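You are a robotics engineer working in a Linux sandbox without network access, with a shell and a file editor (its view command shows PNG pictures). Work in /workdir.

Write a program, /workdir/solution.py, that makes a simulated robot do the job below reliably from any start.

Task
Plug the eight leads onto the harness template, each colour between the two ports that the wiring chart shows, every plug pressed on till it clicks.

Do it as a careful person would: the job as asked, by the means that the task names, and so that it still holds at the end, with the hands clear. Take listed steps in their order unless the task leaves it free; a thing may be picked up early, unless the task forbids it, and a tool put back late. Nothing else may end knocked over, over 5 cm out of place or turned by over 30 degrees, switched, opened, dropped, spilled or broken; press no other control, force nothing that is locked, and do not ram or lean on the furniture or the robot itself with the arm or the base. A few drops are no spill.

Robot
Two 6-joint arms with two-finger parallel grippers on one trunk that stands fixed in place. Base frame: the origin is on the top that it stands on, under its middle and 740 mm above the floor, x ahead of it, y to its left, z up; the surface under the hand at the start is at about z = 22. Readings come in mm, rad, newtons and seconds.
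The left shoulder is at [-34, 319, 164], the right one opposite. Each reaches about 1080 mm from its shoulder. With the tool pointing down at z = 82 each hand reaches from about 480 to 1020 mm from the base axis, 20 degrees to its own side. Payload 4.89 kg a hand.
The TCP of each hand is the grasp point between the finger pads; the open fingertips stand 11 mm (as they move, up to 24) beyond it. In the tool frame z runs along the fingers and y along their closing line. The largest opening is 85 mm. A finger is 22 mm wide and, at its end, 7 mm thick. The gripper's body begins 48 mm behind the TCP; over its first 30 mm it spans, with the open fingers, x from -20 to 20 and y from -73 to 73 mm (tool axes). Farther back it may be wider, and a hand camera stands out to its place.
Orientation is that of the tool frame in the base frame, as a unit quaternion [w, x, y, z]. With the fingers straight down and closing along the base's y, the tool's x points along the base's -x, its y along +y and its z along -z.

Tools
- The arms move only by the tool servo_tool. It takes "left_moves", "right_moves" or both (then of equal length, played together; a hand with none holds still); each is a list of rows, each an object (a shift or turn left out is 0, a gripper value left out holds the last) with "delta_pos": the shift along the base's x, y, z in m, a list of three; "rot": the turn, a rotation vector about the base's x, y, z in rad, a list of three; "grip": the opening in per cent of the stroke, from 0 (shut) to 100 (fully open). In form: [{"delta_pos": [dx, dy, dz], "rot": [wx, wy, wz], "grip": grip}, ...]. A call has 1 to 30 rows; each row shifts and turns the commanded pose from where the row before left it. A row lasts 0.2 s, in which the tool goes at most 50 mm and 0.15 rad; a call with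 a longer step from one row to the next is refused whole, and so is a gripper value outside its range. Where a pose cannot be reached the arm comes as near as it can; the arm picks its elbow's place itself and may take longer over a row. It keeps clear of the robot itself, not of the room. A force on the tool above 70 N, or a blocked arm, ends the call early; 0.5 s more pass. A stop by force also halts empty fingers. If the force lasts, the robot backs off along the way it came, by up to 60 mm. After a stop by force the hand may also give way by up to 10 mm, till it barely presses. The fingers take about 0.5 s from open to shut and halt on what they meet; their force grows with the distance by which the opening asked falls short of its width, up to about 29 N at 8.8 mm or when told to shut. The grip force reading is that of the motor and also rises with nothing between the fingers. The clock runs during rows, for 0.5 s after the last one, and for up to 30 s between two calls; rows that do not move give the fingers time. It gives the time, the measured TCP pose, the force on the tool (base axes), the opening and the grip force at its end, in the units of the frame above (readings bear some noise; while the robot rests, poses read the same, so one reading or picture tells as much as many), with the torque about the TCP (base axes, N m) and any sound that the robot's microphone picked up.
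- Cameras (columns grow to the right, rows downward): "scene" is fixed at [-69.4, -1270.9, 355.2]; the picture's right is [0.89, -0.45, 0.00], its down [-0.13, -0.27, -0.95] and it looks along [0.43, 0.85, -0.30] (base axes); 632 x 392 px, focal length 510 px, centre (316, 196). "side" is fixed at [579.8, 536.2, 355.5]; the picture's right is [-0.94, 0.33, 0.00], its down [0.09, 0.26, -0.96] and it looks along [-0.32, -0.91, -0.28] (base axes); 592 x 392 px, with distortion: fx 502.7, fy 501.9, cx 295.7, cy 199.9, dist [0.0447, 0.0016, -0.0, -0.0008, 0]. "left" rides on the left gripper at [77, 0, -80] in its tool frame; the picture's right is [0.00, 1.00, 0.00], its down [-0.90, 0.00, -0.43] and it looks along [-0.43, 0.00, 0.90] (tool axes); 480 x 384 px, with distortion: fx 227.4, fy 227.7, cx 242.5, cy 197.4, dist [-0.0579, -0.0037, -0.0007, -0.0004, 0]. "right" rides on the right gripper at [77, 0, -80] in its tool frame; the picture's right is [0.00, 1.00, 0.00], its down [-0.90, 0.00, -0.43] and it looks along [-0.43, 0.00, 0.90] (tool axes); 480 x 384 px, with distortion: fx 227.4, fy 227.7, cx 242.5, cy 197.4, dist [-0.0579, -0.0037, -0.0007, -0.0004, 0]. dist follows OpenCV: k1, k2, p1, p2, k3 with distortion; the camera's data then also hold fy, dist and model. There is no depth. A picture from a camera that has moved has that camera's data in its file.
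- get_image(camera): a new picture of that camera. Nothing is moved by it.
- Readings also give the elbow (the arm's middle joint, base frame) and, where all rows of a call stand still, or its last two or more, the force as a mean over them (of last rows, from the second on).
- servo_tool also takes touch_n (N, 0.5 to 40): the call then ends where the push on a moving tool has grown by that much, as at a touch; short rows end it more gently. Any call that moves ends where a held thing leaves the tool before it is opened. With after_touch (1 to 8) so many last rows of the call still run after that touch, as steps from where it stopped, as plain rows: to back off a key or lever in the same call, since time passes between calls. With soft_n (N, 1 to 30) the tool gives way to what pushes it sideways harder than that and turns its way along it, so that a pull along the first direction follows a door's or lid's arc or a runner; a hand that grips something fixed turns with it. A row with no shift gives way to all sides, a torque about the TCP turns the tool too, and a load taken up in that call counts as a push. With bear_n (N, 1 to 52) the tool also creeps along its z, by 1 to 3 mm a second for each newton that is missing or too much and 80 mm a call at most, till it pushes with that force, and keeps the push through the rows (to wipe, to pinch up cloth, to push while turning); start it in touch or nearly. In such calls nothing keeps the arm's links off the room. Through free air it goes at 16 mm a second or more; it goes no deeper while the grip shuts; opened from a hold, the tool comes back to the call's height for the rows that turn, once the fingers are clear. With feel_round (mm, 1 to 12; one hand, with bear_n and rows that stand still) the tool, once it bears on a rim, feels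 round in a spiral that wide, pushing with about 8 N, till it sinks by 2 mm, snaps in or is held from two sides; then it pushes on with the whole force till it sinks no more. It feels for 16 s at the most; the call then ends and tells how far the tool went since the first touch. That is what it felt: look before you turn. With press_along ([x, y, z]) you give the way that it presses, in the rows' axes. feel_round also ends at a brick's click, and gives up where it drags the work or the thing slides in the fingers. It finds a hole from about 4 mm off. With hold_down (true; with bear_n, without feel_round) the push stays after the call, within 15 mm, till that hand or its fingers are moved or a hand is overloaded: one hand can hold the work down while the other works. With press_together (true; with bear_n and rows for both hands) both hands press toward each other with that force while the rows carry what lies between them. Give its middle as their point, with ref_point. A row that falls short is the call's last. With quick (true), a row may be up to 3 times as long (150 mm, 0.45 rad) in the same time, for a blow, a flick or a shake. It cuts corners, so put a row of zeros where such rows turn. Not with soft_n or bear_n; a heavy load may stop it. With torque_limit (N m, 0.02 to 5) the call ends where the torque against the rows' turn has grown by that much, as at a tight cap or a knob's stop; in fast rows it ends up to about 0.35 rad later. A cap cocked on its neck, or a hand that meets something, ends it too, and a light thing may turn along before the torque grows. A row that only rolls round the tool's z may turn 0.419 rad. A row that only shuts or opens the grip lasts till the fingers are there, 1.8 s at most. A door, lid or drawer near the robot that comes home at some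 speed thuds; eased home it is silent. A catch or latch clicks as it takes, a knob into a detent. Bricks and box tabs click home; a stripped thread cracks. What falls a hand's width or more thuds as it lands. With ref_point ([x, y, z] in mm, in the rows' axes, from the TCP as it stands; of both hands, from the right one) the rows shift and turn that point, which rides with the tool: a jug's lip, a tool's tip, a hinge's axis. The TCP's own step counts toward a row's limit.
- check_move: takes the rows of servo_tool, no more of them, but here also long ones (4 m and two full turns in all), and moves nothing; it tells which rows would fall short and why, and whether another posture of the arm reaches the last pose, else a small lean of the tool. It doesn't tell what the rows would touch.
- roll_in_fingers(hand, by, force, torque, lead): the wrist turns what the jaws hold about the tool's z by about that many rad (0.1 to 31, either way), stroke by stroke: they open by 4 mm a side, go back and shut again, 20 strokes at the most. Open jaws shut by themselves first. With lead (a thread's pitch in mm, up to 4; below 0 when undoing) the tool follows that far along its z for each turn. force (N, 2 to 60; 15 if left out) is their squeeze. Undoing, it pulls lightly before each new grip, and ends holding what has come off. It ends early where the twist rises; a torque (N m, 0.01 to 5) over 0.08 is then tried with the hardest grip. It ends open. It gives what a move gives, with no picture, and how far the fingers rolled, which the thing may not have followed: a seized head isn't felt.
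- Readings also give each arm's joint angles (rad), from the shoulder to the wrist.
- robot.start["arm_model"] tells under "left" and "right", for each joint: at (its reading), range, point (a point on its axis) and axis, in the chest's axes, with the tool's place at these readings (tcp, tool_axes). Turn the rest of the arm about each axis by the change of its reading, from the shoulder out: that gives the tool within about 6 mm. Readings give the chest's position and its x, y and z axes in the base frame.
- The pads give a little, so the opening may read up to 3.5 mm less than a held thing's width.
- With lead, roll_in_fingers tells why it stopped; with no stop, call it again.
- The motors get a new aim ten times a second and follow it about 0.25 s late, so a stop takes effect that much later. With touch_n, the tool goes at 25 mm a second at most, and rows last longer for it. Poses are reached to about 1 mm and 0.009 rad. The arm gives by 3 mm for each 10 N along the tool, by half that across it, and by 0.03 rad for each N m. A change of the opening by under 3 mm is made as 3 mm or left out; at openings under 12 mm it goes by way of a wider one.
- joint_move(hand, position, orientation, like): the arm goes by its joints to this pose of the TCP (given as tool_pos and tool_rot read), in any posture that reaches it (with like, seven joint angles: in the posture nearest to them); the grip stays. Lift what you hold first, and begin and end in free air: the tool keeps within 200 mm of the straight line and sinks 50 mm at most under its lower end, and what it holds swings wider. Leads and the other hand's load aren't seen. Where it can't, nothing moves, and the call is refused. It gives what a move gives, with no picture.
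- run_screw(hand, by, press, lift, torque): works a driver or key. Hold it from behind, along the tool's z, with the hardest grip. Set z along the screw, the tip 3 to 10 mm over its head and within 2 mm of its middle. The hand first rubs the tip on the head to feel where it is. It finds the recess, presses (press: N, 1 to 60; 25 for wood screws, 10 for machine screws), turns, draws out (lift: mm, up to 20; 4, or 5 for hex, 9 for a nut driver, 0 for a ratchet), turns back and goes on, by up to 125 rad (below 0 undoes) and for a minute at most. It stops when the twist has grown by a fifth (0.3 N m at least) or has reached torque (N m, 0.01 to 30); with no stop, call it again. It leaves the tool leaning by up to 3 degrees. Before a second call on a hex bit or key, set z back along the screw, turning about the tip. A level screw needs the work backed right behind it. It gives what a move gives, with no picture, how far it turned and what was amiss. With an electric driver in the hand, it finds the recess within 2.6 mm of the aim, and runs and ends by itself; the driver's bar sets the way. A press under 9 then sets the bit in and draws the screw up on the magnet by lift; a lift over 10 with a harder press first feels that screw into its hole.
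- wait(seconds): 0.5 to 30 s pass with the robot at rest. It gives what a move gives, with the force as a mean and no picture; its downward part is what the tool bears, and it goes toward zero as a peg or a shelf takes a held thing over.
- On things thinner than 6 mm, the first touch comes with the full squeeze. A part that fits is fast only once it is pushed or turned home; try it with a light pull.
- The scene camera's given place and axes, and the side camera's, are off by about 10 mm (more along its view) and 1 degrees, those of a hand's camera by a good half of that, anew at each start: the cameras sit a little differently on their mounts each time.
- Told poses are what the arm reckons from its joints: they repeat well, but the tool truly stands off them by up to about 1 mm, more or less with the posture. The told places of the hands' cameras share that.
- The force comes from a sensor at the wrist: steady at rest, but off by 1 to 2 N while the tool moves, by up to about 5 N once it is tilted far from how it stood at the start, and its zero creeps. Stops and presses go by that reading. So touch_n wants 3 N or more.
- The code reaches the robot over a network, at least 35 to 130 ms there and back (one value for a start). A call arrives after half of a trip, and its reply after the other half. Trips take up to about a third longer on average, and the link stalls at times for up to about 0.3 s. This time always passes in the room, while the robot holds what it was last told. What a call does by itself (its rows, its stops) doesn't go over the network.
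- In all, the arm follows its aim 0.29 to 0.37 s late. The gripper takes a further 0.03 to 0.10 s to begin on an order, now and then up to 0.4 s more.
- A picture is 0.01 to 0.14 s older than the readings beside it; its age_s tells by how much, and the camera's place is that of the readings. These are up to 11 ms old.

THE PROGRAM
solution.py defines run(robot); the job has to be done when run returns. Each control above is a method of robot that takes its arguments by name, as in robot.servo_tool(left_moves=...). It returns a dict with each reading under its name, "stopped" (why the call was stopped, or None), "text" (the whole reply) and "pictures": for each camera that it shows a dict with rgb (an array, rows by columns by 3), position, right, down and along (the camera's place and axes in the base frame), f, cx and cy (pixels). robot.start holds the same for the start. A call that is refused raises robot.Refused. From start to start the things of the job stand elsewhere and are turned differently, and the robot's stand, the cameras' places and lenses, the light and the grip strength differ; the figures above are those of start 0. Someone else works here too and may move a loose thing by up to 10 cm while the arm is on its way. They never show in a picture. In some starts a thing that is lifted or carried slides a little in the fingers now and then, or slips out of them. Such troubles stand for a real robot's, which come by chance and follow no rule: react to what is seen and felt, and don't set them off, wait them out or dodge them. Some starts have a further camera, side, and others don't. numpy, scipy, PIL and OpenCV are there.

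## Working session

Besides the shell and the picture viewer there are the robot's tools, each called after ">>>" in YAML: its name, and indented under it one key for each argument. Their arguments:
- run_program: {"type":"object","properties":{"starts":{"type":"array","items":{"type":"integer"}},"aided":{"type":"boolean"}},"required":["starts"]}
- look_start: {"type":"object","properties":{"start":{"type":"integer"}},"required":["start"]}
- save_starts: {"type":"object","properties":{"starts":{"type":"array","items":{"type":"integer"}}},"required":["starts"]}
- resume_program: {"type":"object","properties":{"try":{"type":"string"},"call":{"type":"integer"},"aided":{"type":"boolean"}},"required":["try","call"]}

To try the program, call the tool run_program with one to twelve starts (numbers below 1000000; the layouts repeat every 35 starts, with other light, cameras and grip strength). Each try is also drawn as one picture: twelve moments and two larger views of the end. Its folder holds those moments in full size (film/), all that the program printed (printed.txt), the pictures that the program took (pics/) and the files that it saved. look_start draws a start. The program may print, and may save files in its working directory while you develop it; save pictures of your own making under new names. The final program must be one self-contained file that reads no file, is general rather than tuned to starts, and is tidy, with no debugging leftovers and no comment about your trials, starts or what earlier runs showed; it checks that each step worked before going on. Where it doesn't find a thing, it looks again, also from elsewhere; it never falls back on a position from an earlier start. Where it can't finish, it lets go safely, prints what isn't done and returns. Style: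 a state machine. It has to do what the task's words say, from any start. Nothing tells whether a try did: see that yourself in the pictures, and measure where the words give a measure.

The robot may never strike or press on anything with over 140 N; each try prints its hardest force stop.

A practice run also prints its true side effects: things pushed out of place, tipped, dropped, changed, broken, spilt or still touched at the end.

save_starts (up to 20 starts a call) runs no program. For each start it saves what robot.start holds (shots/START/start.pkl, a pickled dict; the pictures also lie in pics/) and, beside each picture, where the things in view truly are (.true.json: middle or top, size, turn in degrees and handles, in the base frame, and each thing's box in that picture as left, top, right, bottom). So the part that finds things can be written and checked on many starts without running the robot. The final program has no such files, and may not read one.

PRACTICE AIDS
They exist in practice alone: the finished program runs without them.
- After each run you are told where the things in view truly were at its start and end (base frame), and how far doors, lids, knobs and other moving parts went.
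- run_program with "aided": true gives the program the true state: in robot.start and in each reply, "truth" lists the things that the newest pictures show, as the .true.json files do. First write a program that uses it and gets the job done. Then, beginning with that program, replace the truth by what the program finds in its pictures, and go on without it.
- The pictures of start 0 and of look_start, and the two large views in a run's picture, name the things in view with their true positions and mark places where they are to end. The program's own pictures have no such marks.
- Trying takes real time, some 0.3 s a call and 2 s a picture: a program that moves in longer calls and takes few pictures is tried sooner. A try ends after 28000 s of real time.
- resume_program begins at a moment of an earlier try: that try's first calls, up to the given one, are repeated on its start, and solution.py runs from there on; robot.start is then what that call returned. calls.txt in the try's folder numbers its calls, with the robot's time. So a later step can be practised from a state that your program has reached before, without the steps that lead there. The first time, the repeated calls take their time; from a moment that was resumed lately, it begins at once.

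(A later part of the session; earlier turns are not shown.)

```bash
cd /workdir/dev; cat parts/p7_job.py
```

```text
# ---------------------------------------------------------------- the job

class State(Enum):
    MAKE_ROOM = auto()
    FIND_TEMPLATE = auto()
    READ_CHART = auto()
    SURVEY = auto()
    CHOOSE = auto()
    LOCATE = auto()
    SEARCH = auto()
    PICK = auto()
    SET_ASIDE = auto()
    LAY_OUT = auto()
    BRING = auto()
    PLUG_IN = auto()
    PRESS = auto()
    CHECK = auto()
    RECOVER = auto()
    WITHDRAW = auto()
    REPORT = auto()
    DONE = auto()


HANDLING = (State.PICK, State.SET_ASIDE, State.LAY_OUT, State.BRING, State.PLUG_IN, State.PRESS)


class Job:
    """The state machine: each state is the method of its name, and gives the next state."""

    def __init__(self, robot):
        self.robot, self.hand = robot, Hand(robot)
        self.eyes, self.room = Eyes(self.hand), self.hand.room
        self.leads, self.lead = [], None
        self.plan = None
        self.haven = None                 # near where the held plug may be put down, and a point of its cord
        self.resume = State.MAKE_ROOM     # where to go on after a setback
        self.failed, self.setbacks = None, 0

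    @property
    def grasp(self):
        return self.plan and self.plan.grasp

    def run(self):
        state = State.MAKE_ROOM
        while state is not State.DONE:
            try:
                self.robot.note("==", state.name, self.lead and self.lead.colour)  #D
                state = getattr(self, state.name.lower())()
            except (Stuck, self.robot.Refused):
                self.robot.trouble(state.name, self.lead and self.lead.colour)  #D
                self.failed, self.setbacks = state, self.setbacks + 1
                if state is State.WITHDRAW:
                    state = State.REPORT
                else:
                    state = State.RECOVER if self.setbacks < ALL_PATIENCE + 5 else State.WITHDRAW

    # -------------------------------------------------------- getting to know the bench

    def make_room(self):
        """Takes the left hand up and out of the right arm's way."""
        shift = (PARKED - self.hand.reply["left_tool_pos"]) / 1000
        count = int(np.linalg.norm(shift) / 0.048) + 1
        self.hand.reply = self.robot.servo_tool(left_moves=[{"delta_pos": list(shift / count)}] * count)
        if np.linalg.norm(PARKED - self.hand.reply["left_tool_pos"]) > 50:
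            raise Stuck("the left hand is still in the way")
        return State.FIND_TEMPLATE

    def find_template(self):
        self.resume = State.FIND_TEMPLATE
        self.eyes.find_board()
        self.robot.keep("cal", (self.eyes.board, self.hand.mount, self.eyes.balance))  #D
        return State.READ_CHART

    def read_chart(self):
        self.eyes.find_wiring()
        self.leads = [Lead(colour, {name: on_board(self.eyes.board, [*PORTS[name], DISC_TOP - BOARD_TOP])
                                    for name in names}) for colour, names in self.eyes.wiring.items()]
        self.map_things()
        return State.SURVEY

    def survey(self):
        self.resume = State.SURVEY
        self.eyes.references = self.eyes.board_views()
        self.robot.keep("board", ("empty", self.robot.pics(len(self.eyes.stations))))  #D
        self.eyes.survey()
        e = self.eyes; self.robot.keep("survey", (e.bench.copy(), e.bare.copy(), dict(e.loose), self.room.layers["clutter"][1] < 0, e.chart))  #D
        self.resume = State.CHOOSE
        return State.CHOOSE

    def seats(self):
        return [lead.ports[port] for lead in self.leads for port in lead.seated]

    def map_things(self, but=None):
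        """Puts the pins and the plugs into the room's maps, but for the plug at that place."""
        self.room.put_posts("pins", PIN_TOP, 3, [lead.ports[p] for lead in self.leads for p in lead.free_ports])
        self.room.put_posts("seated", DISC_TOP + HEIGHT, RADIUS, self.seats())
        self.hand.arches = ARCHES * bool(self.seats())
        self.room.put_posts("loose", HEIGHT, RADIUS + 2, [p for places in self.eyes.loose.values() for p in places
                                                          if but is None or np.linalg.norm((p - but)[:2]) > 9])

    # -------------------------------------------------------- what to take next

    def choose(self):
        """Goes on with a lead that is half done, else takes one that lies on top and can keep off the free pins."""
        if self.hand.pops:
            return State.CHECK
        options = []
        for lead in self.leads:
            if not lead.free_ports or lead.setbacks >= PATIENCE:
                continue
            pins = [other.ports[p] for other in self.leads if other is not lead for p in other.free_ports]
            elbow_room = self.eyes.elbow_room(lead.colour)
            for lead.side in [lead.side] if lead.seated else [1, -1]:
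                clear = np.linalg.norm(lead.bow(lead.side)[:, None] - np.array(pins + [UP * 1000]), axis=-1).min()
                rest = min(resting_spots(self.hand, elbow_room, lead, p, lead.stub_wish(p))[0][0] for p in lead.free_ports)
                cost = 12 * ramp(clear, 42, 0) + rest + 40 * lead.buried + 3 * lead.setbacks + 70 * lead.lost
                options.append((cost - 100 * len(lead.seated) - 20 * bool(lead.moves), lead.side, lead))
        if not options or self.setbacks >= ALL_PATIENCE:
            return State.WITHDRAW
        _, side, self.lead = min(options, key=lambda option: option[0])
        self.lead.side = side
        self.robot.note("options", *[f"{o[2].colour}{o[1]:+d}:{o[0]:.1f}" for o in sorted(options, key=lambda o: o[0])[:6]])  #D
        return State.LOCATE

    def locate(self):
        """Looks where the lead's loose plugs were last seen, and on the template if one is missing there."""
        lead, eyes = self.lead, self.eyes
        known = [p for p in eyes.loose[lead.colour] if lead.reaches(p)]
        view = eyes.glance(known[:2]) if known else None
        places = [p for p in eyes.loose[lead.colour] if lead.reaches(p)]
        if view and len(places) > 1 and not (lead.seated or lead.buried or lead.moves):
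            whole = eyes.wholeness(view, lead.colour)
            self.robot.note("whole", whole)  #D
            if whole < 0.55:
                lead.buried = 1.0 - whole
                return State.CHOOSE
        if len(places) < len(lead.free_ports) and (lead.seated or lead.setbacks) and self.plan_for_stray(0.6):
            return State.PICK
        return State.PICK if self.plan_for(places) else State.SEARCH

    def search(self):
        """Looks for the lead all over the bench and the template, and follows up mere hints of its colour."""
        lead, eyes = self.lead, self.eyes
        centre, reach = (lead.anchor, lead.length + 25) if lead.seated else (eyes.board[:3], 700)
        self.map_things()
        if lead.seated and not lead.lost and self.plan_for(eyes.hunches(lead.colour, centre, reach)):
            return State.PICK
        eyes.survey()
        self.map_things()
        places = [p for p in eyes.loose[lead.colour] if lead.reaches(p)]
        if self.plan_for(places + eyes.hunches(lead.colour, centre, reach)):
            return State.PICK
        if len(eyes.loose[lead.colour]) < len(lead.free_ports) and self.plan_for_stray(0.45 if lead.lost < 2 else 0.3):
            return State.PICK
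        lead.lost += 1
        lead.setbacks += lead.lost - 1
        raise Stuck("no plug of that colour can be got at")

    def haven_for(self, plug):
        cord = self.eyes.cord_toward(self.lead.colour, plug.middle)
        return plug.middle, plug.middle + 55 * level(heading(plug.stub)) if cord is None else cord

    def putting_down(self, plug, grasp, haven):
        """The best plan to put a plug down, if possible at the end of its straightened cord, or None."""
        facts = self.hand, self.eyes.elbow_room(self.lead.colour), self.lead, plug, grasp
        pullable = bool(self.lead.seated) and (grasp.cover > 0 or plug.tilt < 120 and plug.stub[2] < 0.75)
        plans = [plan_setting(*facts, *haven), plan_stretching(*facts) if pullable else None]
        for plan in filter(None, plans):
            plan.cost += 8 * (pullable and not plan.stretch)
        return min(filter(None, plans), key=lambda plan: plan.cost, default=None)

    def plans_for(self, plug):
        """The ways to seat a plug or, failing that, to set it aside so that it can be taken better."""
        hand, lead, elbow_room = self.hand, self.lead, self.eyes.elbow_room(self.lead.colour)
        self.map_things(but=plug.middle)
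        grasps = lead.warily(across_grasps(hand, plug))
        plans = [plan_seating(hand, lead, plug, [g for g in grasps if g.firm], port) for port in lead.free_ports]
        plans = [plan for plan in plans if plan and (lead.seated or plan_lay_out(hand, elbow_room, lead, plan))]
        if not plans or plug.tilt > 60:
            pinches = lead.warily(end_pinches(hand, plug)) if 50 < plug.tilt < 120 else []
            haven, penalty = self.haven_for(plug), 4 if plans else 50
            for grasp in pinches + grasps[:2] + lead.warily(loose_grasps(hand, plug))[:2]:
                plan = self.putting_down(plug, grasp, haven)
                if plan:
                    plan.cost += penalty + 15 * (not grasp.cover)
                    plans.append(plan)
        for plan in plans:
            plan.cost += 200 * lead.shuns(plug.middle)
        return plans

    def plan_for(self, places):
        """Looks closely at plugs on the bench and plans for the handiest; tells whether there is one."""
        lead, eyes, plans = self.lead, self.eyes, []
        self.map_things()
        for place in sorted(places[:2], key=lambda p: 100 * lead.shuns(p) - min(self.room.gap(p[None], ("loose",))[0], 60)) + places[2:]:
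            plug = eyes.examine(lead.colour, place)
            self.robot.exam(lead.colour, place, plug)  #D
            eyes.loose[lead.colour] = [p for p in eyes.loose[lead.colour] if p is not place]
            if plug:
                eyes.loose[lead.colour].append(plug.middle)
                plans += self.plans_for(plug)
                if any(plan.port and plan.grasp.cost < 2.5 and plan.cost < 50 for plan in plans):
                    break
        if plans:
            self.plan = min(plans, key=lambda plan: plan.cost)
            self.haven = self.haven_for(self.plan.plug)
            self.map_things(but=self.plan.plug.middle)
            self.robot.plan(self)  #D
        return bool(plans)

    def plan_for_stray(self, least):
        """Plans to take a plug of the lead off the template; tells whether there is one that likely."""
        hand, lead, eyes = self.hand, self.lead, self.eyes
        likelihood, place = eyes.stray(lead.colour, self.seats())
        self.robot.note("stray", lead.colour, likelihood, place)  #D
        if likelihood < least:
            return False
        self.map_things()
        plug, elbow_room = Plug(place, np.eye(3)), eyes.elbow_room(lead.colour)
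        floor = max(place[2] - 16, BOARD_TOP + 3 * (self.room.beside("pins", place) < 28))
        port = next(iter(lead.seated), min(lead.ports, key=lambda name: np.linalg.norm(lead.ports[name] - place)))
        _, near = resting_spots(hand, elbow_room, lead, port, lead.stub_wish(port))[0]
        if not lead.seated and eyes.loose[lead.colour]:
            near = 0.6 * eyes.loose[lead.colour][0] + 0.4 * place
        for grasp in lead.warily(loose_grasps(hand, plug, floor))[:5]:
            plan = plan_setting(hand, elbow_room, lead, plug, grasp, near, place)
            if plan:
                self.plan, self.haven = plan, (near, place)
                self.robot.plan(self)  #D
                return True
        return False

    # -------------------------------------------------------- carrying a plug

    def check_hold(self):
        if self.hand.width < RADIUS:
            raise Stuck("the fingers are empty")

    def pull(self, *way, force=7):
        """Carries the plug gently along a way on which its cord may catch."""
        if self.hand.move(*way, touch_n=force):
            raise Stuck("the cord is caught")
        self.check_hold()

    def swing(self, goal):
        """Carries the second plug to a pose, on a way with more slack each time its cord gets taut."""
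        hand, lead = self.hand, self.lead
        for _ in range(3):
            if not hand.move(*plan_swing(hand, lead, self.grasp, goal), touch_n=7):
                return self.check_hold()
            lead.kinked = min(lead.kinked + 15, 60)
            hand.move(shifted(hand.pose, 15 * unit(lead.anchor + 60 * UP - hand.pose[:3])), speed=40, rest=1)
        raise Stuck("the cord is caught")

    def let_go(self, opening):
        self.hand.grip(opening)
        self.hand.move(shifted(self.hand.pose, 32 * UP), speed=60)

    def mouth(self):
        tip, axes = self.hand.measured()
        return tip + axes @ self.grasp.mouth

    def pick(self):
        hand, grasp, lead, middle = self.hand, self.grasp, self.lead, self.plan.plug.middle
        on_template = middle[2] > BOARD_TOP
        lead.lost = 0
        hand.travel(shifted(grasp.pose, 35 * UP), opening=grasp.opening, lowest=60, rest=2)
        if hand.move(grasp.pose, speed=25, touch_n=6):
            if hand.pose[2] > grasp.pose[2] + (2.5 if grasp.cover else 6):
                raise Stuck("the fingers met something on their way down")
            hand.move(shifted(hand.pose, (0.5 if grasp.cover else 3) * UP))
        hand.shut(gently=on_template)
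        for _ in range(2):
            if grasp.lean and hand.width > 2 * RADIUS + 1.5:
                hand.grip(grasp.opening)
                hand.move(shifted(hand.pose, -1.5 * level(hand.pose[3])))
                hand.shut(gently=False)
        self.robot.snap("gripped", self)  #D
        self.check_hold()
        if grasp.cover and abs(hand.width - 2 * RADIUS) > 1.5:
            hand.grip(grasp.opening)
            raise Stuck("the plug lay askew in the fingers")
        self.eyes.loose[lead.colour] = [p for p in self.eyes.loose[lead.colour] if p is not middle]
        start, tight = hand.pose, 20 - self.room.beside("board", middle)
        if tight > 0 and not on_template:
            ways = level(np.arange(0, 360, 15.0))
            start = shifted(start, ways[self.room.beside("board", middle + 30 * ways).argmax()] * tight + 2 * UP)
            self.pull(start)
        if on_template:
            self.pull(shifted(start, 14 * UP), force=28)
        inward = unit((self.haven[1] - start[:3]) * [1, 1, 0]) * (tight < 0)
        self.pull(shifted(start, 15 * UP), shifted(start, 40 * UP + 6 * inward))
        if not self.plan.port:
            return State.SET_ASIDE
        return State.BRING if lead.seated else State.LAY_OUT

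    def stretch(self, pose):
        """Pulls the kinks out of the cord above that pose; gives the pose at which to put the plug down then."""
        hand, lead = self.hand, self.lead
        out = level(heading(pose[:3] + tool_axes(pose) @ self.grasp.mouth - lead.anchor))
        poses = np.array([shifted(pose, by * out) for by in np.arange(-24, 45, 2.0)])
        raised = poses + [0, 0, STRETCH_HEIGHT, 0, 0]
        self.swing(raised[0])
        hand.move(raised[0], rest=2)
        if hand.move(raised[np.argmax(np.r_[hand.margin(raised[1:], RELEASE) < 2, True])], speed=8, touch_n=3):
            lead.kinked = 0.0
        self.check_hold()
        too_far = (poses - hand.pose)[:, :3] @ out + EASE
        room = np.minimum(*(hand.margin(poses + np.r_[by * level(pose[3]) + UP, 0, 0], RELEASE) for by in (0, self.grasp.tipping)))
        self.robot.note("stretched", (hand.pose - pose)[:3] @ out - EASE)  #D
        return poses[np.argmin(abs(too_far) + 100 * (room < 2) + 200 * (too_far > EASE - 4))]

    def tip_upright(self):
        """Presses the leaning plug's rim on the bench and drags its top till it stands."""
        count = int(self.grasp.tipping / 1.5) + 1
        step = level(self.hand.pose[3]) * self.grasp.tipping / count / 1000
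        self.hand.send([{}] * 3 + [{"delta_pos": list(step)}] * count, bear_n=9, press_along=[0, 0, -1])

    def set_aside(self):
        """Puts the held plug down on the bench, upright if the hold allows, where it can be taken better."""
        hand, lead, plan = self.hand, self.lead, self.plan
        if plan.port:
            plan = self.putting_down(plan.plug, plan.grasp, self.haven)
        if plan is None:
            raise Stuck("there is no place to put the plug down")
        self.robot.note("setting", plan.pose, plan.stretch, "lean", plan.grasp.lean, "from", self.haven)  #D
        pose = plan.pose
        if plan.stretch:
            pose = self.stretch(pose)
            hand.move(shifted(pose, STRETCH_HEIGHT * UP), shifted(pose, 10 * UP), speed=40, rest=2)
        elif lead.seated:
            self.swing(shifted(pose, 20 * UP))
        else:
            height = max(hand.pose[2], 45)
            self.pull(*hand.route(shifted(pose, 20 * UP), RELEASE, height, over_board=height - 20))
        hand.move(shifted(pose, -1.5 * UP), speed=12, touch_n=3)
        self.robot.note("set at", hand.pose[2] - pose[2])  #D
        if plan.grasp.lean:
            self.tip_upright()
        self.robot.snap("set", self)  #D
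        place = self.mouth() * [1, 1, 0] + UP * BODY_MIDDLE
        self.eyes.loose[lead.colour].insert(0, place)
        if self.failed in (State.PICK, State.LAY_OUT) and not lead.seated:
            lead.shunned = place
        self.let_go(max(hand.width + 6, RELEASE))
        lead.moves += 1
        lead.setbacks += lead.moves > 3
        self.failed = None
        return State.CHOOSE

    def lay_out(self):
        """Lifts the whole lead, drags its other plug upright on the bench and brings the held one over its pin."""
        hand, plan, lead = self.hand, self.plan, self.lead
        high, down, *way = plan.way
        others = [p for p in self.eyes.loose[lead.colour] if np.linalg.norm(p - plan.plug.middle) < lead.length + 20]
        other = (others or [self.haven[1]])[0]
        drawing = plan_drawing(hand, lead, plan.plug, other) if others else []
        self.robot.note("layout", len(plan.way), drawing[-1:])  #D
        if drawing:
            self.pull(*drawing)
            self.haven = self.mouth(), other
            self.robot.snap("drawn", self)  #D
        peeled = np.r_[other[:2] + OVERHANG * unit((hand.pose[:3] - other)[:2]), high[2], hand.pose[3], plan.grasp.pitch]
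        midway = (hand.pose + peeled) / 2 + 0.3 * (peeled - hand.pose) * [-0.6, -0.6, 0, 0, 0]
        if hand.margin(hand.steps([hand.pose, midway, peeled], 100)[2:], RELEASE).min() > 2:
            self.pull(midway, peeled)
        else:
            self.pull(hand.route(high, RELEASE, high[2], over_board=high[2] - 40)[0])
        self.eyes.lifted(lead.colour)
        for each in self.leads:
            each.buried = 0.0
        self.eyes.loose[lead.colour] = [plan.spot + UP * BODY_MIDDLE]
        self.haven = 0.65 * plan.spot + 0.35 * lead.ports[plan.port], plan.spot
        hand.travel(high, lowest=high[2], speed=130, rest=4)
        self.check_hold()
        hand.move(down, speed=50, rest=4)
        self.pull(*way[:-2])
        hand.move(*way[-2:], speed=50, rest=2)
        return State.PLUG_IN

    def bring(self):
        """Swings the second plug over to its pin."""
        hover = self.grasp.over(self.lead.ports[self.plan.port] + UP * HOVER, self.plan.yaw)
        self.swing(hover)
        self.hand.move(hover, rest=2)
        return State.PLUG_IN

    # -------------------------------------------------------- seating a plug

    def feel(self, reach, aim):
        """Feels round for the pin and pushes; tells whether the plug sank or was held, and that near the aim."""
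        ended = self.hand.send([{}] * 3, bear_n=PUSH, feel_round=reach, press_along=[0, 0, -1]) or ""
        self.robot.note("felt", (self.mouth() - self.lead.ports[self.plan.port]) @ spin(self.plan.yaw), self.hand.clicks)  #D
        self.check_hold()
        return "sank" in ended and np.linalg.norm((self.mouth() - aim)[:2]) < 4

    def plug_in(self):
        """Feels the plug onto its pin and pushes; lets go of it once it has clicked or the pin holds it."""
        hand, grasp, plan = self.hand, self.grasp, self.plan
        aim = self.lead.ports[plan.port] + UP * (PIN_TOP - DISC_TOP + 4)
        self.robot.snap("hover", self)  #D
        hand.clicks = 0
        for reach in (4, 4, 7):
            self.check_hold()
            hand.move(grasp.over(aim, plan.yaw), speed=25, touch_n=5)
            if all(hand.clicks or self.feel(wide, aim) for wide in (reach, 4)) or hand.clicks:
                self.let_go(RELEASE)
                return State.PRESS
            self.robot.snap("missed", self)  #D
            off = self.mouth() - aim
            if off[2] < -8:
                aim = aim - 3.5 * unit(off * [1, 1, 0])
            hand.move(shifted(hand.pose, UP * (6 - off[2])), speed=25, rest=1)
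        raise Stuck("the plug does not find its pin")

    def touch_top(self, port, turn=0):
        """Brings the shut fingers down on the plug at a port; gives how far it stands proud, or None without one."""
        hand, top = self.hand, port + UP * HEIGHT
        options = np.array([(*top, yaw, pitch) for pitch in (0, 15, -15, 25, -25, 35, -35, 45)
                            for yaw in np.r_[hand.pose[3], hand.arm.bearing(top) + np.arange(-160, 161, 20)]])
        options[:, :3] += tool_axes(options)[:, :, 0] * FINGER_HALF_WIDTH * np.sign(options[:, 4:])
        room = np.minimum(hand.margin(options + [0, 0, 4, 0, 0], 0), hand.margin(options + [0, 0, 20, 0, 0], 0))
        costs = abs(options[:, 4]) + abs(abs(options[:, 3] - hand.pose[3]) - turn) / 15 + 1000 * (room < 3)
        pose = options[np.argmin(costs + 100 * ramp(hand.leeway(options, HARDEST_PUSH), 4, -12))]
        hand.travel(shifted(pose, 15 * UP), opening=0, rest=2)
        return hand.pose[2] - pose[2] if hand.move(shifted(pose, -3 * UP), speed=12, touch_n=5) else None

    def push_home(self, proud):
        """Presses on the touched plug harder and harder, and rocks it on the way, till it clicks or is down."""
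        hand, lowest = self.hand, self.hand.measured()[0][2] - proud - 2
        steps = [-2 * UP] * 5 + [3 * level(a) for a in (0.0, 180.0, 180.0, 0.0, 90.0, 270.0, 270.0, 90.0)] + [-1.5 * UP] * 6
        with contextlib.suppress(Stuck):
            for step in steps:
                if hand.clicks or hand.force[2] > HARDEST_PUSH or hand.measured()[0][2] < lowest:
                    break
                hand.move(shifted(hand.pose, step), speed=10)
        self.robot.note("pressed", hand.force, hand.measured()[0], hand.clicks)  #D

    def back_off(self):
        self.hand.move(np.r_[self.hand.pose[:2], DISC_TOP + HEIGHT + 35, self.hand.pose[3:]], speed=60, rest=1)

    def press(self):
        """Presses on the plug's top with the shut fingers, unless it has clicked already."""
        hand, plan, lead = self.hand, self.plan, self.lead
        for turn in (0, 90):
            if hand.clicks:
                break
            proud = self.touch_top(lead.ports[plan.port], turn)
            self.robot.note("top", proud)  #D
            on_pin = proud is not None and 0.8 < proud < 8.5
            if on_pin:
                self.push_home(proud)
            self.back_off()
            if not on_pin:
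                break
        if not hand.clicks:
            raise Stuck("the plug did not click")
        lead.seated[plan.port] = plan.yaw + self.grasp.stub
        lead.moves, lead.shunned, self.failed = 0, None, None
        self.robot.note("seated", lead.colour, plan.port)  #D
        if not lead.free_ports:
            self.eyes.lifted(lead.colour)
        self.map_things()
        return State.CHOOSE

    def check(self):
        """After a plug was heard to come off, feels which ones still sit and presses home those that stand proud."""
        hand = self.hand
        for lead, port in [(lead, port) for lead in self.leads for port in lead.seated]:
            hand.clicks, proud = 0, self.touch_top(lead.ports[port])
            self.robot.note("checked", lead.colour, port, proud)  #D
            if proud is not None and proud > 1.8:
                self.push_home(proud)
            self.back_off()
            if proud is None or proud > 3.5 and not hand.clicks:
                del lead.seated[port]
                lead.setbacks += 1
        hand.pops = 0
        self.map_things()
        return State.CHOOSE

    # -------------------------------------------------------- when something goes wrong, and at the end

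    def free_hand(self):
        """Lowers what the hand holds as far as it can, lets go and rises."""
        hand = self.hand
        if hand.opening == 0 and hand.width > RADIUS:
            poses = hand.pose - np.outer(np.arange(0, hand.pose[2], 4.0), [0, 0, 1, 0, 0])
            poses = poses[:np.argmax(np.r_[hand.margin(poses, RELEASE) < 6, True])]
            if len(poses):
                hand.move(poses[-1], touch_n=4)
        hand.grip(max(RELEASE, hand.width + 8))
        hand.move(shifted(hand.pose, UP * max(100 - hand.pose[2], 10)), speed=60, rest=1)

    def recover(self):
        """Puts a plug that is still held down on the bench, else frees the hand and has things looked at again."""
        hand, lead, handled = self.hand, self.lead, self.failed in HANDLING
        self.robot.snap("trouble", self)  #D
        hand.follow()
        if lead:
            lead.setbacks += 1
        if handled:
            lead.failures.append(self.grasp.pose)
            if hand.opening == 0 and hand.width > RADIUS and self.failed is not State.SET_ASIDE:
                return State.SET_ASIDE
            if self.room.beside("board", hand.pose) > 5:
                self.eyes.loose[lead.colour].insert(0, hand.pose[:3] * [1, 1, 0] + UP * BODY_MIDDLE)
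        self.free_hand()
        self.failed = None
        return self.resume

    def withdraw(self):
        self.free_hand()
        if self.leads:
            self.hand.travel(np.r_[self.eyes.board[:3] + [20, 0, 170], 0, 15], opening=STROKE, lowest=120, rest=1)
            self.eyes.board_views(); self.robot.keep("board", ("end", self.robot.pics(len(self.eyes.stations))))  #D
        return State.REPORT

    def report(self):
        missing = [f"the {lead.colour} plug at {port}" for lead in self.leads for port in lead.free_ports]
        if not self.leads:
            print("Not done: no lead is plugged on, as the template or the chart could not be read.")
        else:
            print(f"Not done: {', '.join(missing)}." if missing else "All eight leads are plugged on.")
        return State.DONE


def run(robot):
    Job(robot).run()
```

```bash
cd /workdir/dev; cat parts/p4_arm.py
```

```text
# ---------------------------------------------------------------- the arm and the room

UPPER_ARM, FOREARM, WRIST_SIDE, WRIST_LINK, WRIST_BACK = 425.0, 392.0, 133.5, 100.0, 242.0
CAMERA = np.array([77.0, 0.0, -80.0 - TIP])
# The mast on the trunk and the parked left arm, as rods: one end, the other end, the distance to keep.
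TRUNK = [((-15, 0, 0), (-150, 0, 900), 54), ((106, 290, 0), (-85, 220, 540), 135)]


def hand_points(opening):
    """Points over the hand's surface, in tool axes from the fingertips."""
    inner = opening / 2
    outer = inner + FINGER_THICKNESS
    rings = [(0, 11, inner), (0, 11, outer), (-5, 9, outer + 6), (-15, 10, outer + 6), (-28, 11, outer + 6),
             (-38, 12, outer + 12), (-52, 18, max(outer + 26, 48)), (-72, 20, 64 + opening / 9),
             (-100, 22, 64 + opening / 9)]
    points = [(x * half, side * y, z) for z, half, y in rings for side in (-1, 1) for x in (-1, -0.5, 0, 0.5, 1)]
    points += [(x * 21, y, -72) for x in (-1, 1) for y in (-35, 0, 35)]
    points += [(*(out[:2] * r), z) for z, r in ((-100, 36), (-140, 48), (-190, 42), (-235, 46))
               for out in level(np.arange(0, 360, 45.0))]
    points += [CAMERA + (x, y, z) for x, z in ((-13, -4), (15, 9), (26, -16), (0, -28)) for y in (-16, 16)]
    return np.array(points, float)


class Arm:
    """Joint angles of the right arm at poses, and how far it then stays from itself."""

    def __init__(self, start):
        model = start["arm_model"]["right"]
        self.shoulder = np.array(start["chest position"], float) + model["point"][0]
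        self.limits = np.array(model["range"], float)[[0, 1, 3, 4, 5, 6]]

    def bearing(self, point):
        """The yaw at which the last joint is about in the middle of its range."""
        away = point[..., :2] - self.shoulder[:2]
        side = WRIST_SIDE / np.maximum(np.linalg.norm(away, axis=-1), 240)
        return heading(away) - np.degrees(np.arcsin(side))

    def solve(self, poses):
        """Gives the joints' least margin (rad), the least margin to the arm itself, and the wrist's balls."""
        axes, tips = tool_axes(poses), poses[:, :3] - self.shoulder
        tool_x, tool_y, tool_z = np.moveaxis(axes, -1, 0)
        wrist = tips - (WRIST_BACK + TIP) * tool_z
        radius = np.linalg.norm(wrist[:, :2], axis=1)
        first = np.radians(heading(wrist)) - np.arcsin(WRIST_SIDE / np.maximum(radius, WRIST_SIDE))
        out = level(np.degrees(first))
        side = np.cross(UP, out)
        link = unit(np.cross(tool_z, side))
        knuckle = wrist - WRIST_LINK * link
        x, z = (knuckle * out).sum(1), knuckle[:, 2]
        bend = np.clip((x * x + z * z - UPPER_ARM ** 2 - FOREARM ** 2) / (2 * UPPER_ARM * FOREARM), -1, 1)
        third = np.arccos(bend)
        second = np.pi / 2 - np.arctan2(z, x) - np.arctan2(FOREARM * np.sin(third), UPPER_ARM + FOREARM * bend)
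        fourth = np.arctan2(link[:, 2], (link * out).sum(1)) + second + third
        fifth = np.arccos(np.clip((tool_z * side).sum(1), -1, 1))
        nominal = np.degrees(first) - poses[:, 3]
        sixth = np.degrees(np.arctan2((link * tool_y).sum(1), -(link * tool_x).sum(1)))
        joints = np.stack([first, second, third, fourth, fifth, np.radians(nominal + wrap(sixth - nominal))], 1)
        slack = np.minimum(joints - self.limits[:, 0], self.limits[:, 1] - joints).min(1)
        slack = np.minimum(slack, np.minimum(np.sin(fifth) - 0.4, (radius - 165) / 100))

        joint = 138 * side
        elbow = joint + UPPER_ARM * (out * np.sin(second)[:, None] + UP * np.cos(second)[:, None])
        local = np.array([(0, s * y, z) for s in (-1, 1) for y, z in ((48, -24), (60, -59), (60, -89))]
                         + [(82, 0, -115), (0, 0, -114), (0, 0, -170), (0, 0, -229)], float)
        balls = np.stack([knuckle, knuckle - 60 * side, knuckle - 127 * side], 1)
        parts = np.concatenate([tips[:, None] + local @ np.swapaxes(axes, 1, 2), balls], 1)
        sizes = np.array([42] * 6 + [42, 85, 85, 85] + [90] * 3)
        gaps = [segment_distance(parts, a[:, None], b[:, None]) - sizes - r for a, b, r in (
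            (0 * joint - UP * self.shoulder[2], 0 * joint, 62), (0 * joint, joint, 60), (joint, elbow, 55))]
        gaps.append(segment_distance(parts[:, :10], (elbow - 131 * side)[:, None], balls[:, 2:]) - sizes[:10] - 34)
        balls = np.concatenate([wrist[:, None], balls], 1)
        rods = [(joint, elbow, 50), (elbow + 9 * side, elbow - 111 * side, 55), (elbow - 131 * side, balls[:, 3], 38),
                (balls[:, 1], balls[:, 3], 40), (wrist, tips - 60 * tool_z, 45)]
        for a, b, size in rods:
            points = np.linspace(a, b, 8, axis=1) + self.shoulder
            gaps += [segment_distance(points, np.array(foot), np.array(top)) - size - r for foot, top, r in TRUNK]
        return slack, np.hstack(gaps).min(1), balls + self.shoulder


class Room:
    """What stands on the bench, as maps of the distance to things of a few heights."""
    BOX, STEP = (-60, 800, -1000, 320), 1.5

    def __init__(self):
        self.grid = box_grid(self.BOX, self.STEP)
        self.layers, self.planes = {}, []

    def cells(self, points):
        index = np.rint((points[..., :2] - (self.BOX[0], self.BOX[2])) / self.STEP).astype(int)
        return tuple(np.clip(index[..., k], 0, self.grid.shape[k] - 1) for k in (0, 1))

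    def distances(self, mask):
        cells = np.minimum(cv2.distanceTransform((~mask).astype(np.uint8), cv2.DIST_L2, 5), 400)
        return (cells - 0.5) * self.STEP

    def put(self, name, top, mask):
        self.layers[name] = top, self.distances(mask)

    def put_posts(self, name, top, radius, places):
        mask = np.zeros(self.grid.shape[:2], bool)
        if len(places):
            mask[self.cells(np.array(places))] = True
        self.layers[name] = top, self.distances(mask) + self.STEP / 2 - radius

    def put_board(self, board):
        local = (self.grid - board[:3]) @ spin(board[3])
        self.put("board", BOARD_TOP, in_box(local, OUTLINE))
        self.put("parts", PARTS_TOP, np.any([in_box(local, p) for p in PARTS], 0))
        self.put("lever", LEVER_TOP, in_box(local, LEVER))

    def beside(self, name, points):
        """Level distance of points from the things of one map."""
        return self.layers[name][1][self.cells(points)]

    def gap(self, points, skip=()):
        """Distance of points from the nearest thing; below 0 inside one. The bench itself is left out."""
        cells, gap = self.cells(points), np.full(points.shape[:-1], 300.0)
        for name, (top, layer) in self.layers.items():
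            if name not in skip:
                beside, above = layer[cells], points[..., 2] - top
                gap = np.minimum(gap, np.where((beside > 0) & (above > 0), np.hypot(beside, above),
                                               np.maximum(beside, above)))
        for solid in self.planes:
            gap = np.minimum(gap, np.max([points @ normal - offset for normal, offset in solid], 0))
        return gap


class Stuck(Exception):
    """A step did not go as planned; the state machine looks again and goes on."""


class Hand:
    """Moves the right hand along ways that are checked against the arm and the room."""

    def __init__(self, robot):
        self.robot, self.reply = robot, robot.start
        self.arm, self.room = Arm(robot.start), Room()
        self.mount, self.opening = np.zeros(6), STROKE
        self.clicks = self.pops = 0
        self.arches = 0.0   # how high the cords of seated plugs may stand over the template
        self.pose = np.zeros(5)
        self.pose[3] = self.arm.bearing(np.array(self.reply["right_tool_pos"], float))
        self.follow()

    def measured(self):
        w, x, y, z = self.reply["right_tool_rot"]
        axes = Rotation.from_quat([x, y, z, w]).as_matrix()
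        return np.array(self.reply["right_tool_pos"], float) + TIP * axes[:, 2], axes

    def follow(self):
        """Takes the measured pose for the commanded one, as the robot does after a stop."""
        tip, self.axes = self.measured()
        yaw = self.pose[3] + wrap(heading(self.axes[:, 1]) - 90 - self.pose[3])
        self.pose = np.r_[tip, yaw, np.degrees(np.arctan2(self.axes[2, 0], -self.axes[2, 2]))]

    @property
    def force(self):
        return np.array(self.reply.get("right_mean force", self.reply["right_contact_force"]), float)

    @property
    def width(self):
        return self.reply["right_opening"]

    def nearest_turn(self, place, yaw):
        """That yaw as the last joint can take it at that place."""
        middle = self.arm.bearing(place)
        return middle + wrap(yaw - middle)

    def margin(self, poses, opening, skip=()):
        """The room (mm) left around the hand and arm at each pose; below 0 the pose is not to be taken."""
        poses = np.atleast_2d(poses)
        slack, own, balls = self.arm.solve(poses)
        local = hand_points(opening)
        points = poses[:, None, :3] + local @ np.swapaxes(tool_axes(poses), 1, 2)
        allowance = np.clip(-local[:, 2] * 0.06 - 1, 0, 8)
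        bench = np.where(local[:, 2] < -20, points[..., 2], 300 * points[..., 2])
        gap = np.minimum(self.room.gap(points, skip), bench) - allowance
        wrist = np.minimum(self.room.gap(balls, skip), balls[..., 2]) - 68
        return np.min([gap.min(1), wrist.min(1), own, (slack - 0.06) * 100], 0)

    def leeway(self, poses, force):
        """The room (mm) that the arm has from itself when it pushes down from these poses with that force."""
        slack, own, _ = self.arm.solve(np.array(poses) - [0, 0, 0.33 * force + 4, 0, 0])
        return np.minimum(own, (slack - 0.06) * 100)

    def steps(self, way, speed=240.0, rate=40.0):
        """The poses of the rows that follow a way at that many mm/s and degrees/s."""
        poses = []
        for a, b in zip(way, way[1:]):
            angle = np.hypot(*(b - a)[3:])
            travel = np.linalg.norm((b - a)[:3]) + np.radians(angle) * TIP
            poses += list(np.linspace(a, b, int(max(travel / speed, angle / rate) / 0.2) + 2)[1:])
        return np.array(poses)

    def listen(self, reply):
        sounds = " ".join(line for line in reply["text"].splitlines() if "heard" in line)
        self.clicks += sounds.count("snap")
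        self.pops += sounds.count("pop")
        return reply

    def send(self, rows, **options):
        self.reply = self.listen(self.robot.servo_tool(right_moves=rows, **options))
        if self.reply["stopped"] or "bear_n" in options:
            self.follow()
        return self.reply["stopped"]

    def move(self, *way, speed=240.0, rate=40.0, opening=None, rest=0, **options):
        """Follows the way unchecked. Only a touch that was asked for may stop it; tells whether one did."""
        poses = self.steps([self.pose] + [np.array(p, float) for p in way], speed, rate)
        # The force reading shifts as the tool turns, so a call that feels for a touch turns by little.
        turned = np.cumsum(np.hypot(*np.diff(np.vstack([self.pose, poses]), axis=0)[:, 3:].T)) * ("touch_n" in options)
        parts = [part for run in np.split(poses, np.flatnonzero(np.diff(turned // 35)) + 1)
                 for part in np.array_split(run, -(-len(run) // 26))]
        for part in parts:
            rows = []
            for pose in part:
                axes = tool_axes(pose)
                shift = pose[:3] - self.pose[:3] - TIP * (axes - self.axes)[:, 2]
                rows.append({"delta_pos": list(shift / 1000),
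                             "rot": list(Rotation.from_matrix(axes @ self.axes.T).as_rotvec())})
                self.pose, self.axes = pose, axes
            if opening is not None:
                rows[0]["grip"], self.opening, opening = 100 * opening / STROKE, opening, None
            stopped = self.send(rows + [{}] * rest * (part is parts[-1]), **options)
            if stopped and "as much as was asked" in stopped:
                return True
            if stopped:
                raise Stuck(stopped)
        tip, axes = self.measured()
        off = np.linalg.norm(tip - self.pose[:3]) + 50 * np.linalg.norm(axes - self.axes)
        if rest or off > 25:
            self.follow()
        if off > 25:
            raise Stuck("the arm fell short")
        return False

    def grip(self, opening):
        self.opening = min(opening, STROKE)
        self.send([{"grip": 100 * self.opening / STROKE}])

    def shut(self, gently):
        """Shuts the fingers; gently, it goes by small steps, in case they meet something that stands fast."""
        openings = [*np.arange(self.opening - 3.5, RADIUS, -3.5)] * int(gently) + [0.0]
        self.opening = 0.0
        self.send([{"grip": 100 * opening / STROKE} for opening in openings])

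    def look(self):
        return View(self.listen(self.robot.get_image(camera="right"))["pictures"]["right"], self.mount)

    def route(self, goal, opening, lowest=70.0, over_board=0.0):
        """The shortest clear way to a pose by up, across and down, by way of one more pose if need be."""
        here, ways = self.pose, [[]]
        middle = (here + goal) / 2
        outward = unit((middle[:3] - self.arm.shoulder) * [1, 1, 0])
        for height in (lowest, lowest + 30, lowest + 80, lowest + 150):
            a, b = (np.r_[p[:2], max(p[2], height), p[3:]] for p in (here, goal))
            ways.append([a, b])
            for out, pitch in itertools.product((0, 40, 90, 160, -60), (middle[4], 0, 25)):
                via = np.r_[(a + b)[:3] / 2 + out * outward, middle[3], pitch]
                ways += [[a, via, b], [a, np.r_[via[:3], a[3], pitch], np.r_[via[:3], b[3], pitch], b]]
        for out, pitch in itertools.product((40, 90, 160), (0, 25)):
            a, b = (np.r_[p[:3] + out * unit((p[:3] - self.arm.shoulder) * [1, 1, 0]), p[3:]] for p in (here, goal))
            a[2], b[2] = max(a[2], lowest), max(b[2], lowest)
            ways.append([a, np.r_[a[:4], pitch], np.r_[b[:4], pitch], b])
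        ways = [(self.steps([here] + way + [goal], 60, 25), way) for way in ways]
        ends = self.margin([here, goal], opening)
        for poses, way in sorted(ways, key=lambda pair: len(pair[0]) + 5 * self.among_cords(pair[0])):
            near = [np.linalg.norm(poses[:, :3] - p[:3], axis=1) + np.hypot(*(poses - p)[:, 3:].T) for p in (here, goal)]
            need = np.minimum(5, np.minimum(ends[0] - 1 + near[0] / 12, ends[1] - 1 + near[1] / 12))
            if over_board and (poses[self.room.beside("board", poses) < 0, 2] < over_board).any():
                continue
            if (self.margin(poses, opening) >= need).all():
                return [p for p, before in zip(way + [goal], [here] + way) if abs(p - before).max() > 1e-6] or [goal]
        raise Stuck("no clear way")

    def among_cords(self, poses):
        """How deep a way goes among the cords on the template, but for where it begins and ends."""
        if not self.arches:
            return 0.0
        ends = np.min([p[2] - 10 + 2 * np.linalg.norm((poses - p)[:, :2], axis=1) for p in (self.pose, poses[-1])], 0)
        return max(((np.minimum(ends, self.arches) - poses[:, 2]) * (self.room.beside("board", poses) < 45)).max(), 0)

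    def travel(self, goal, opening=None, lowest=70.0, **options):
        width = max(self.width, opening or 0)
        return self.move(*self.route(np.array(goal, float), width, lowest), opening=opening, **options)
```

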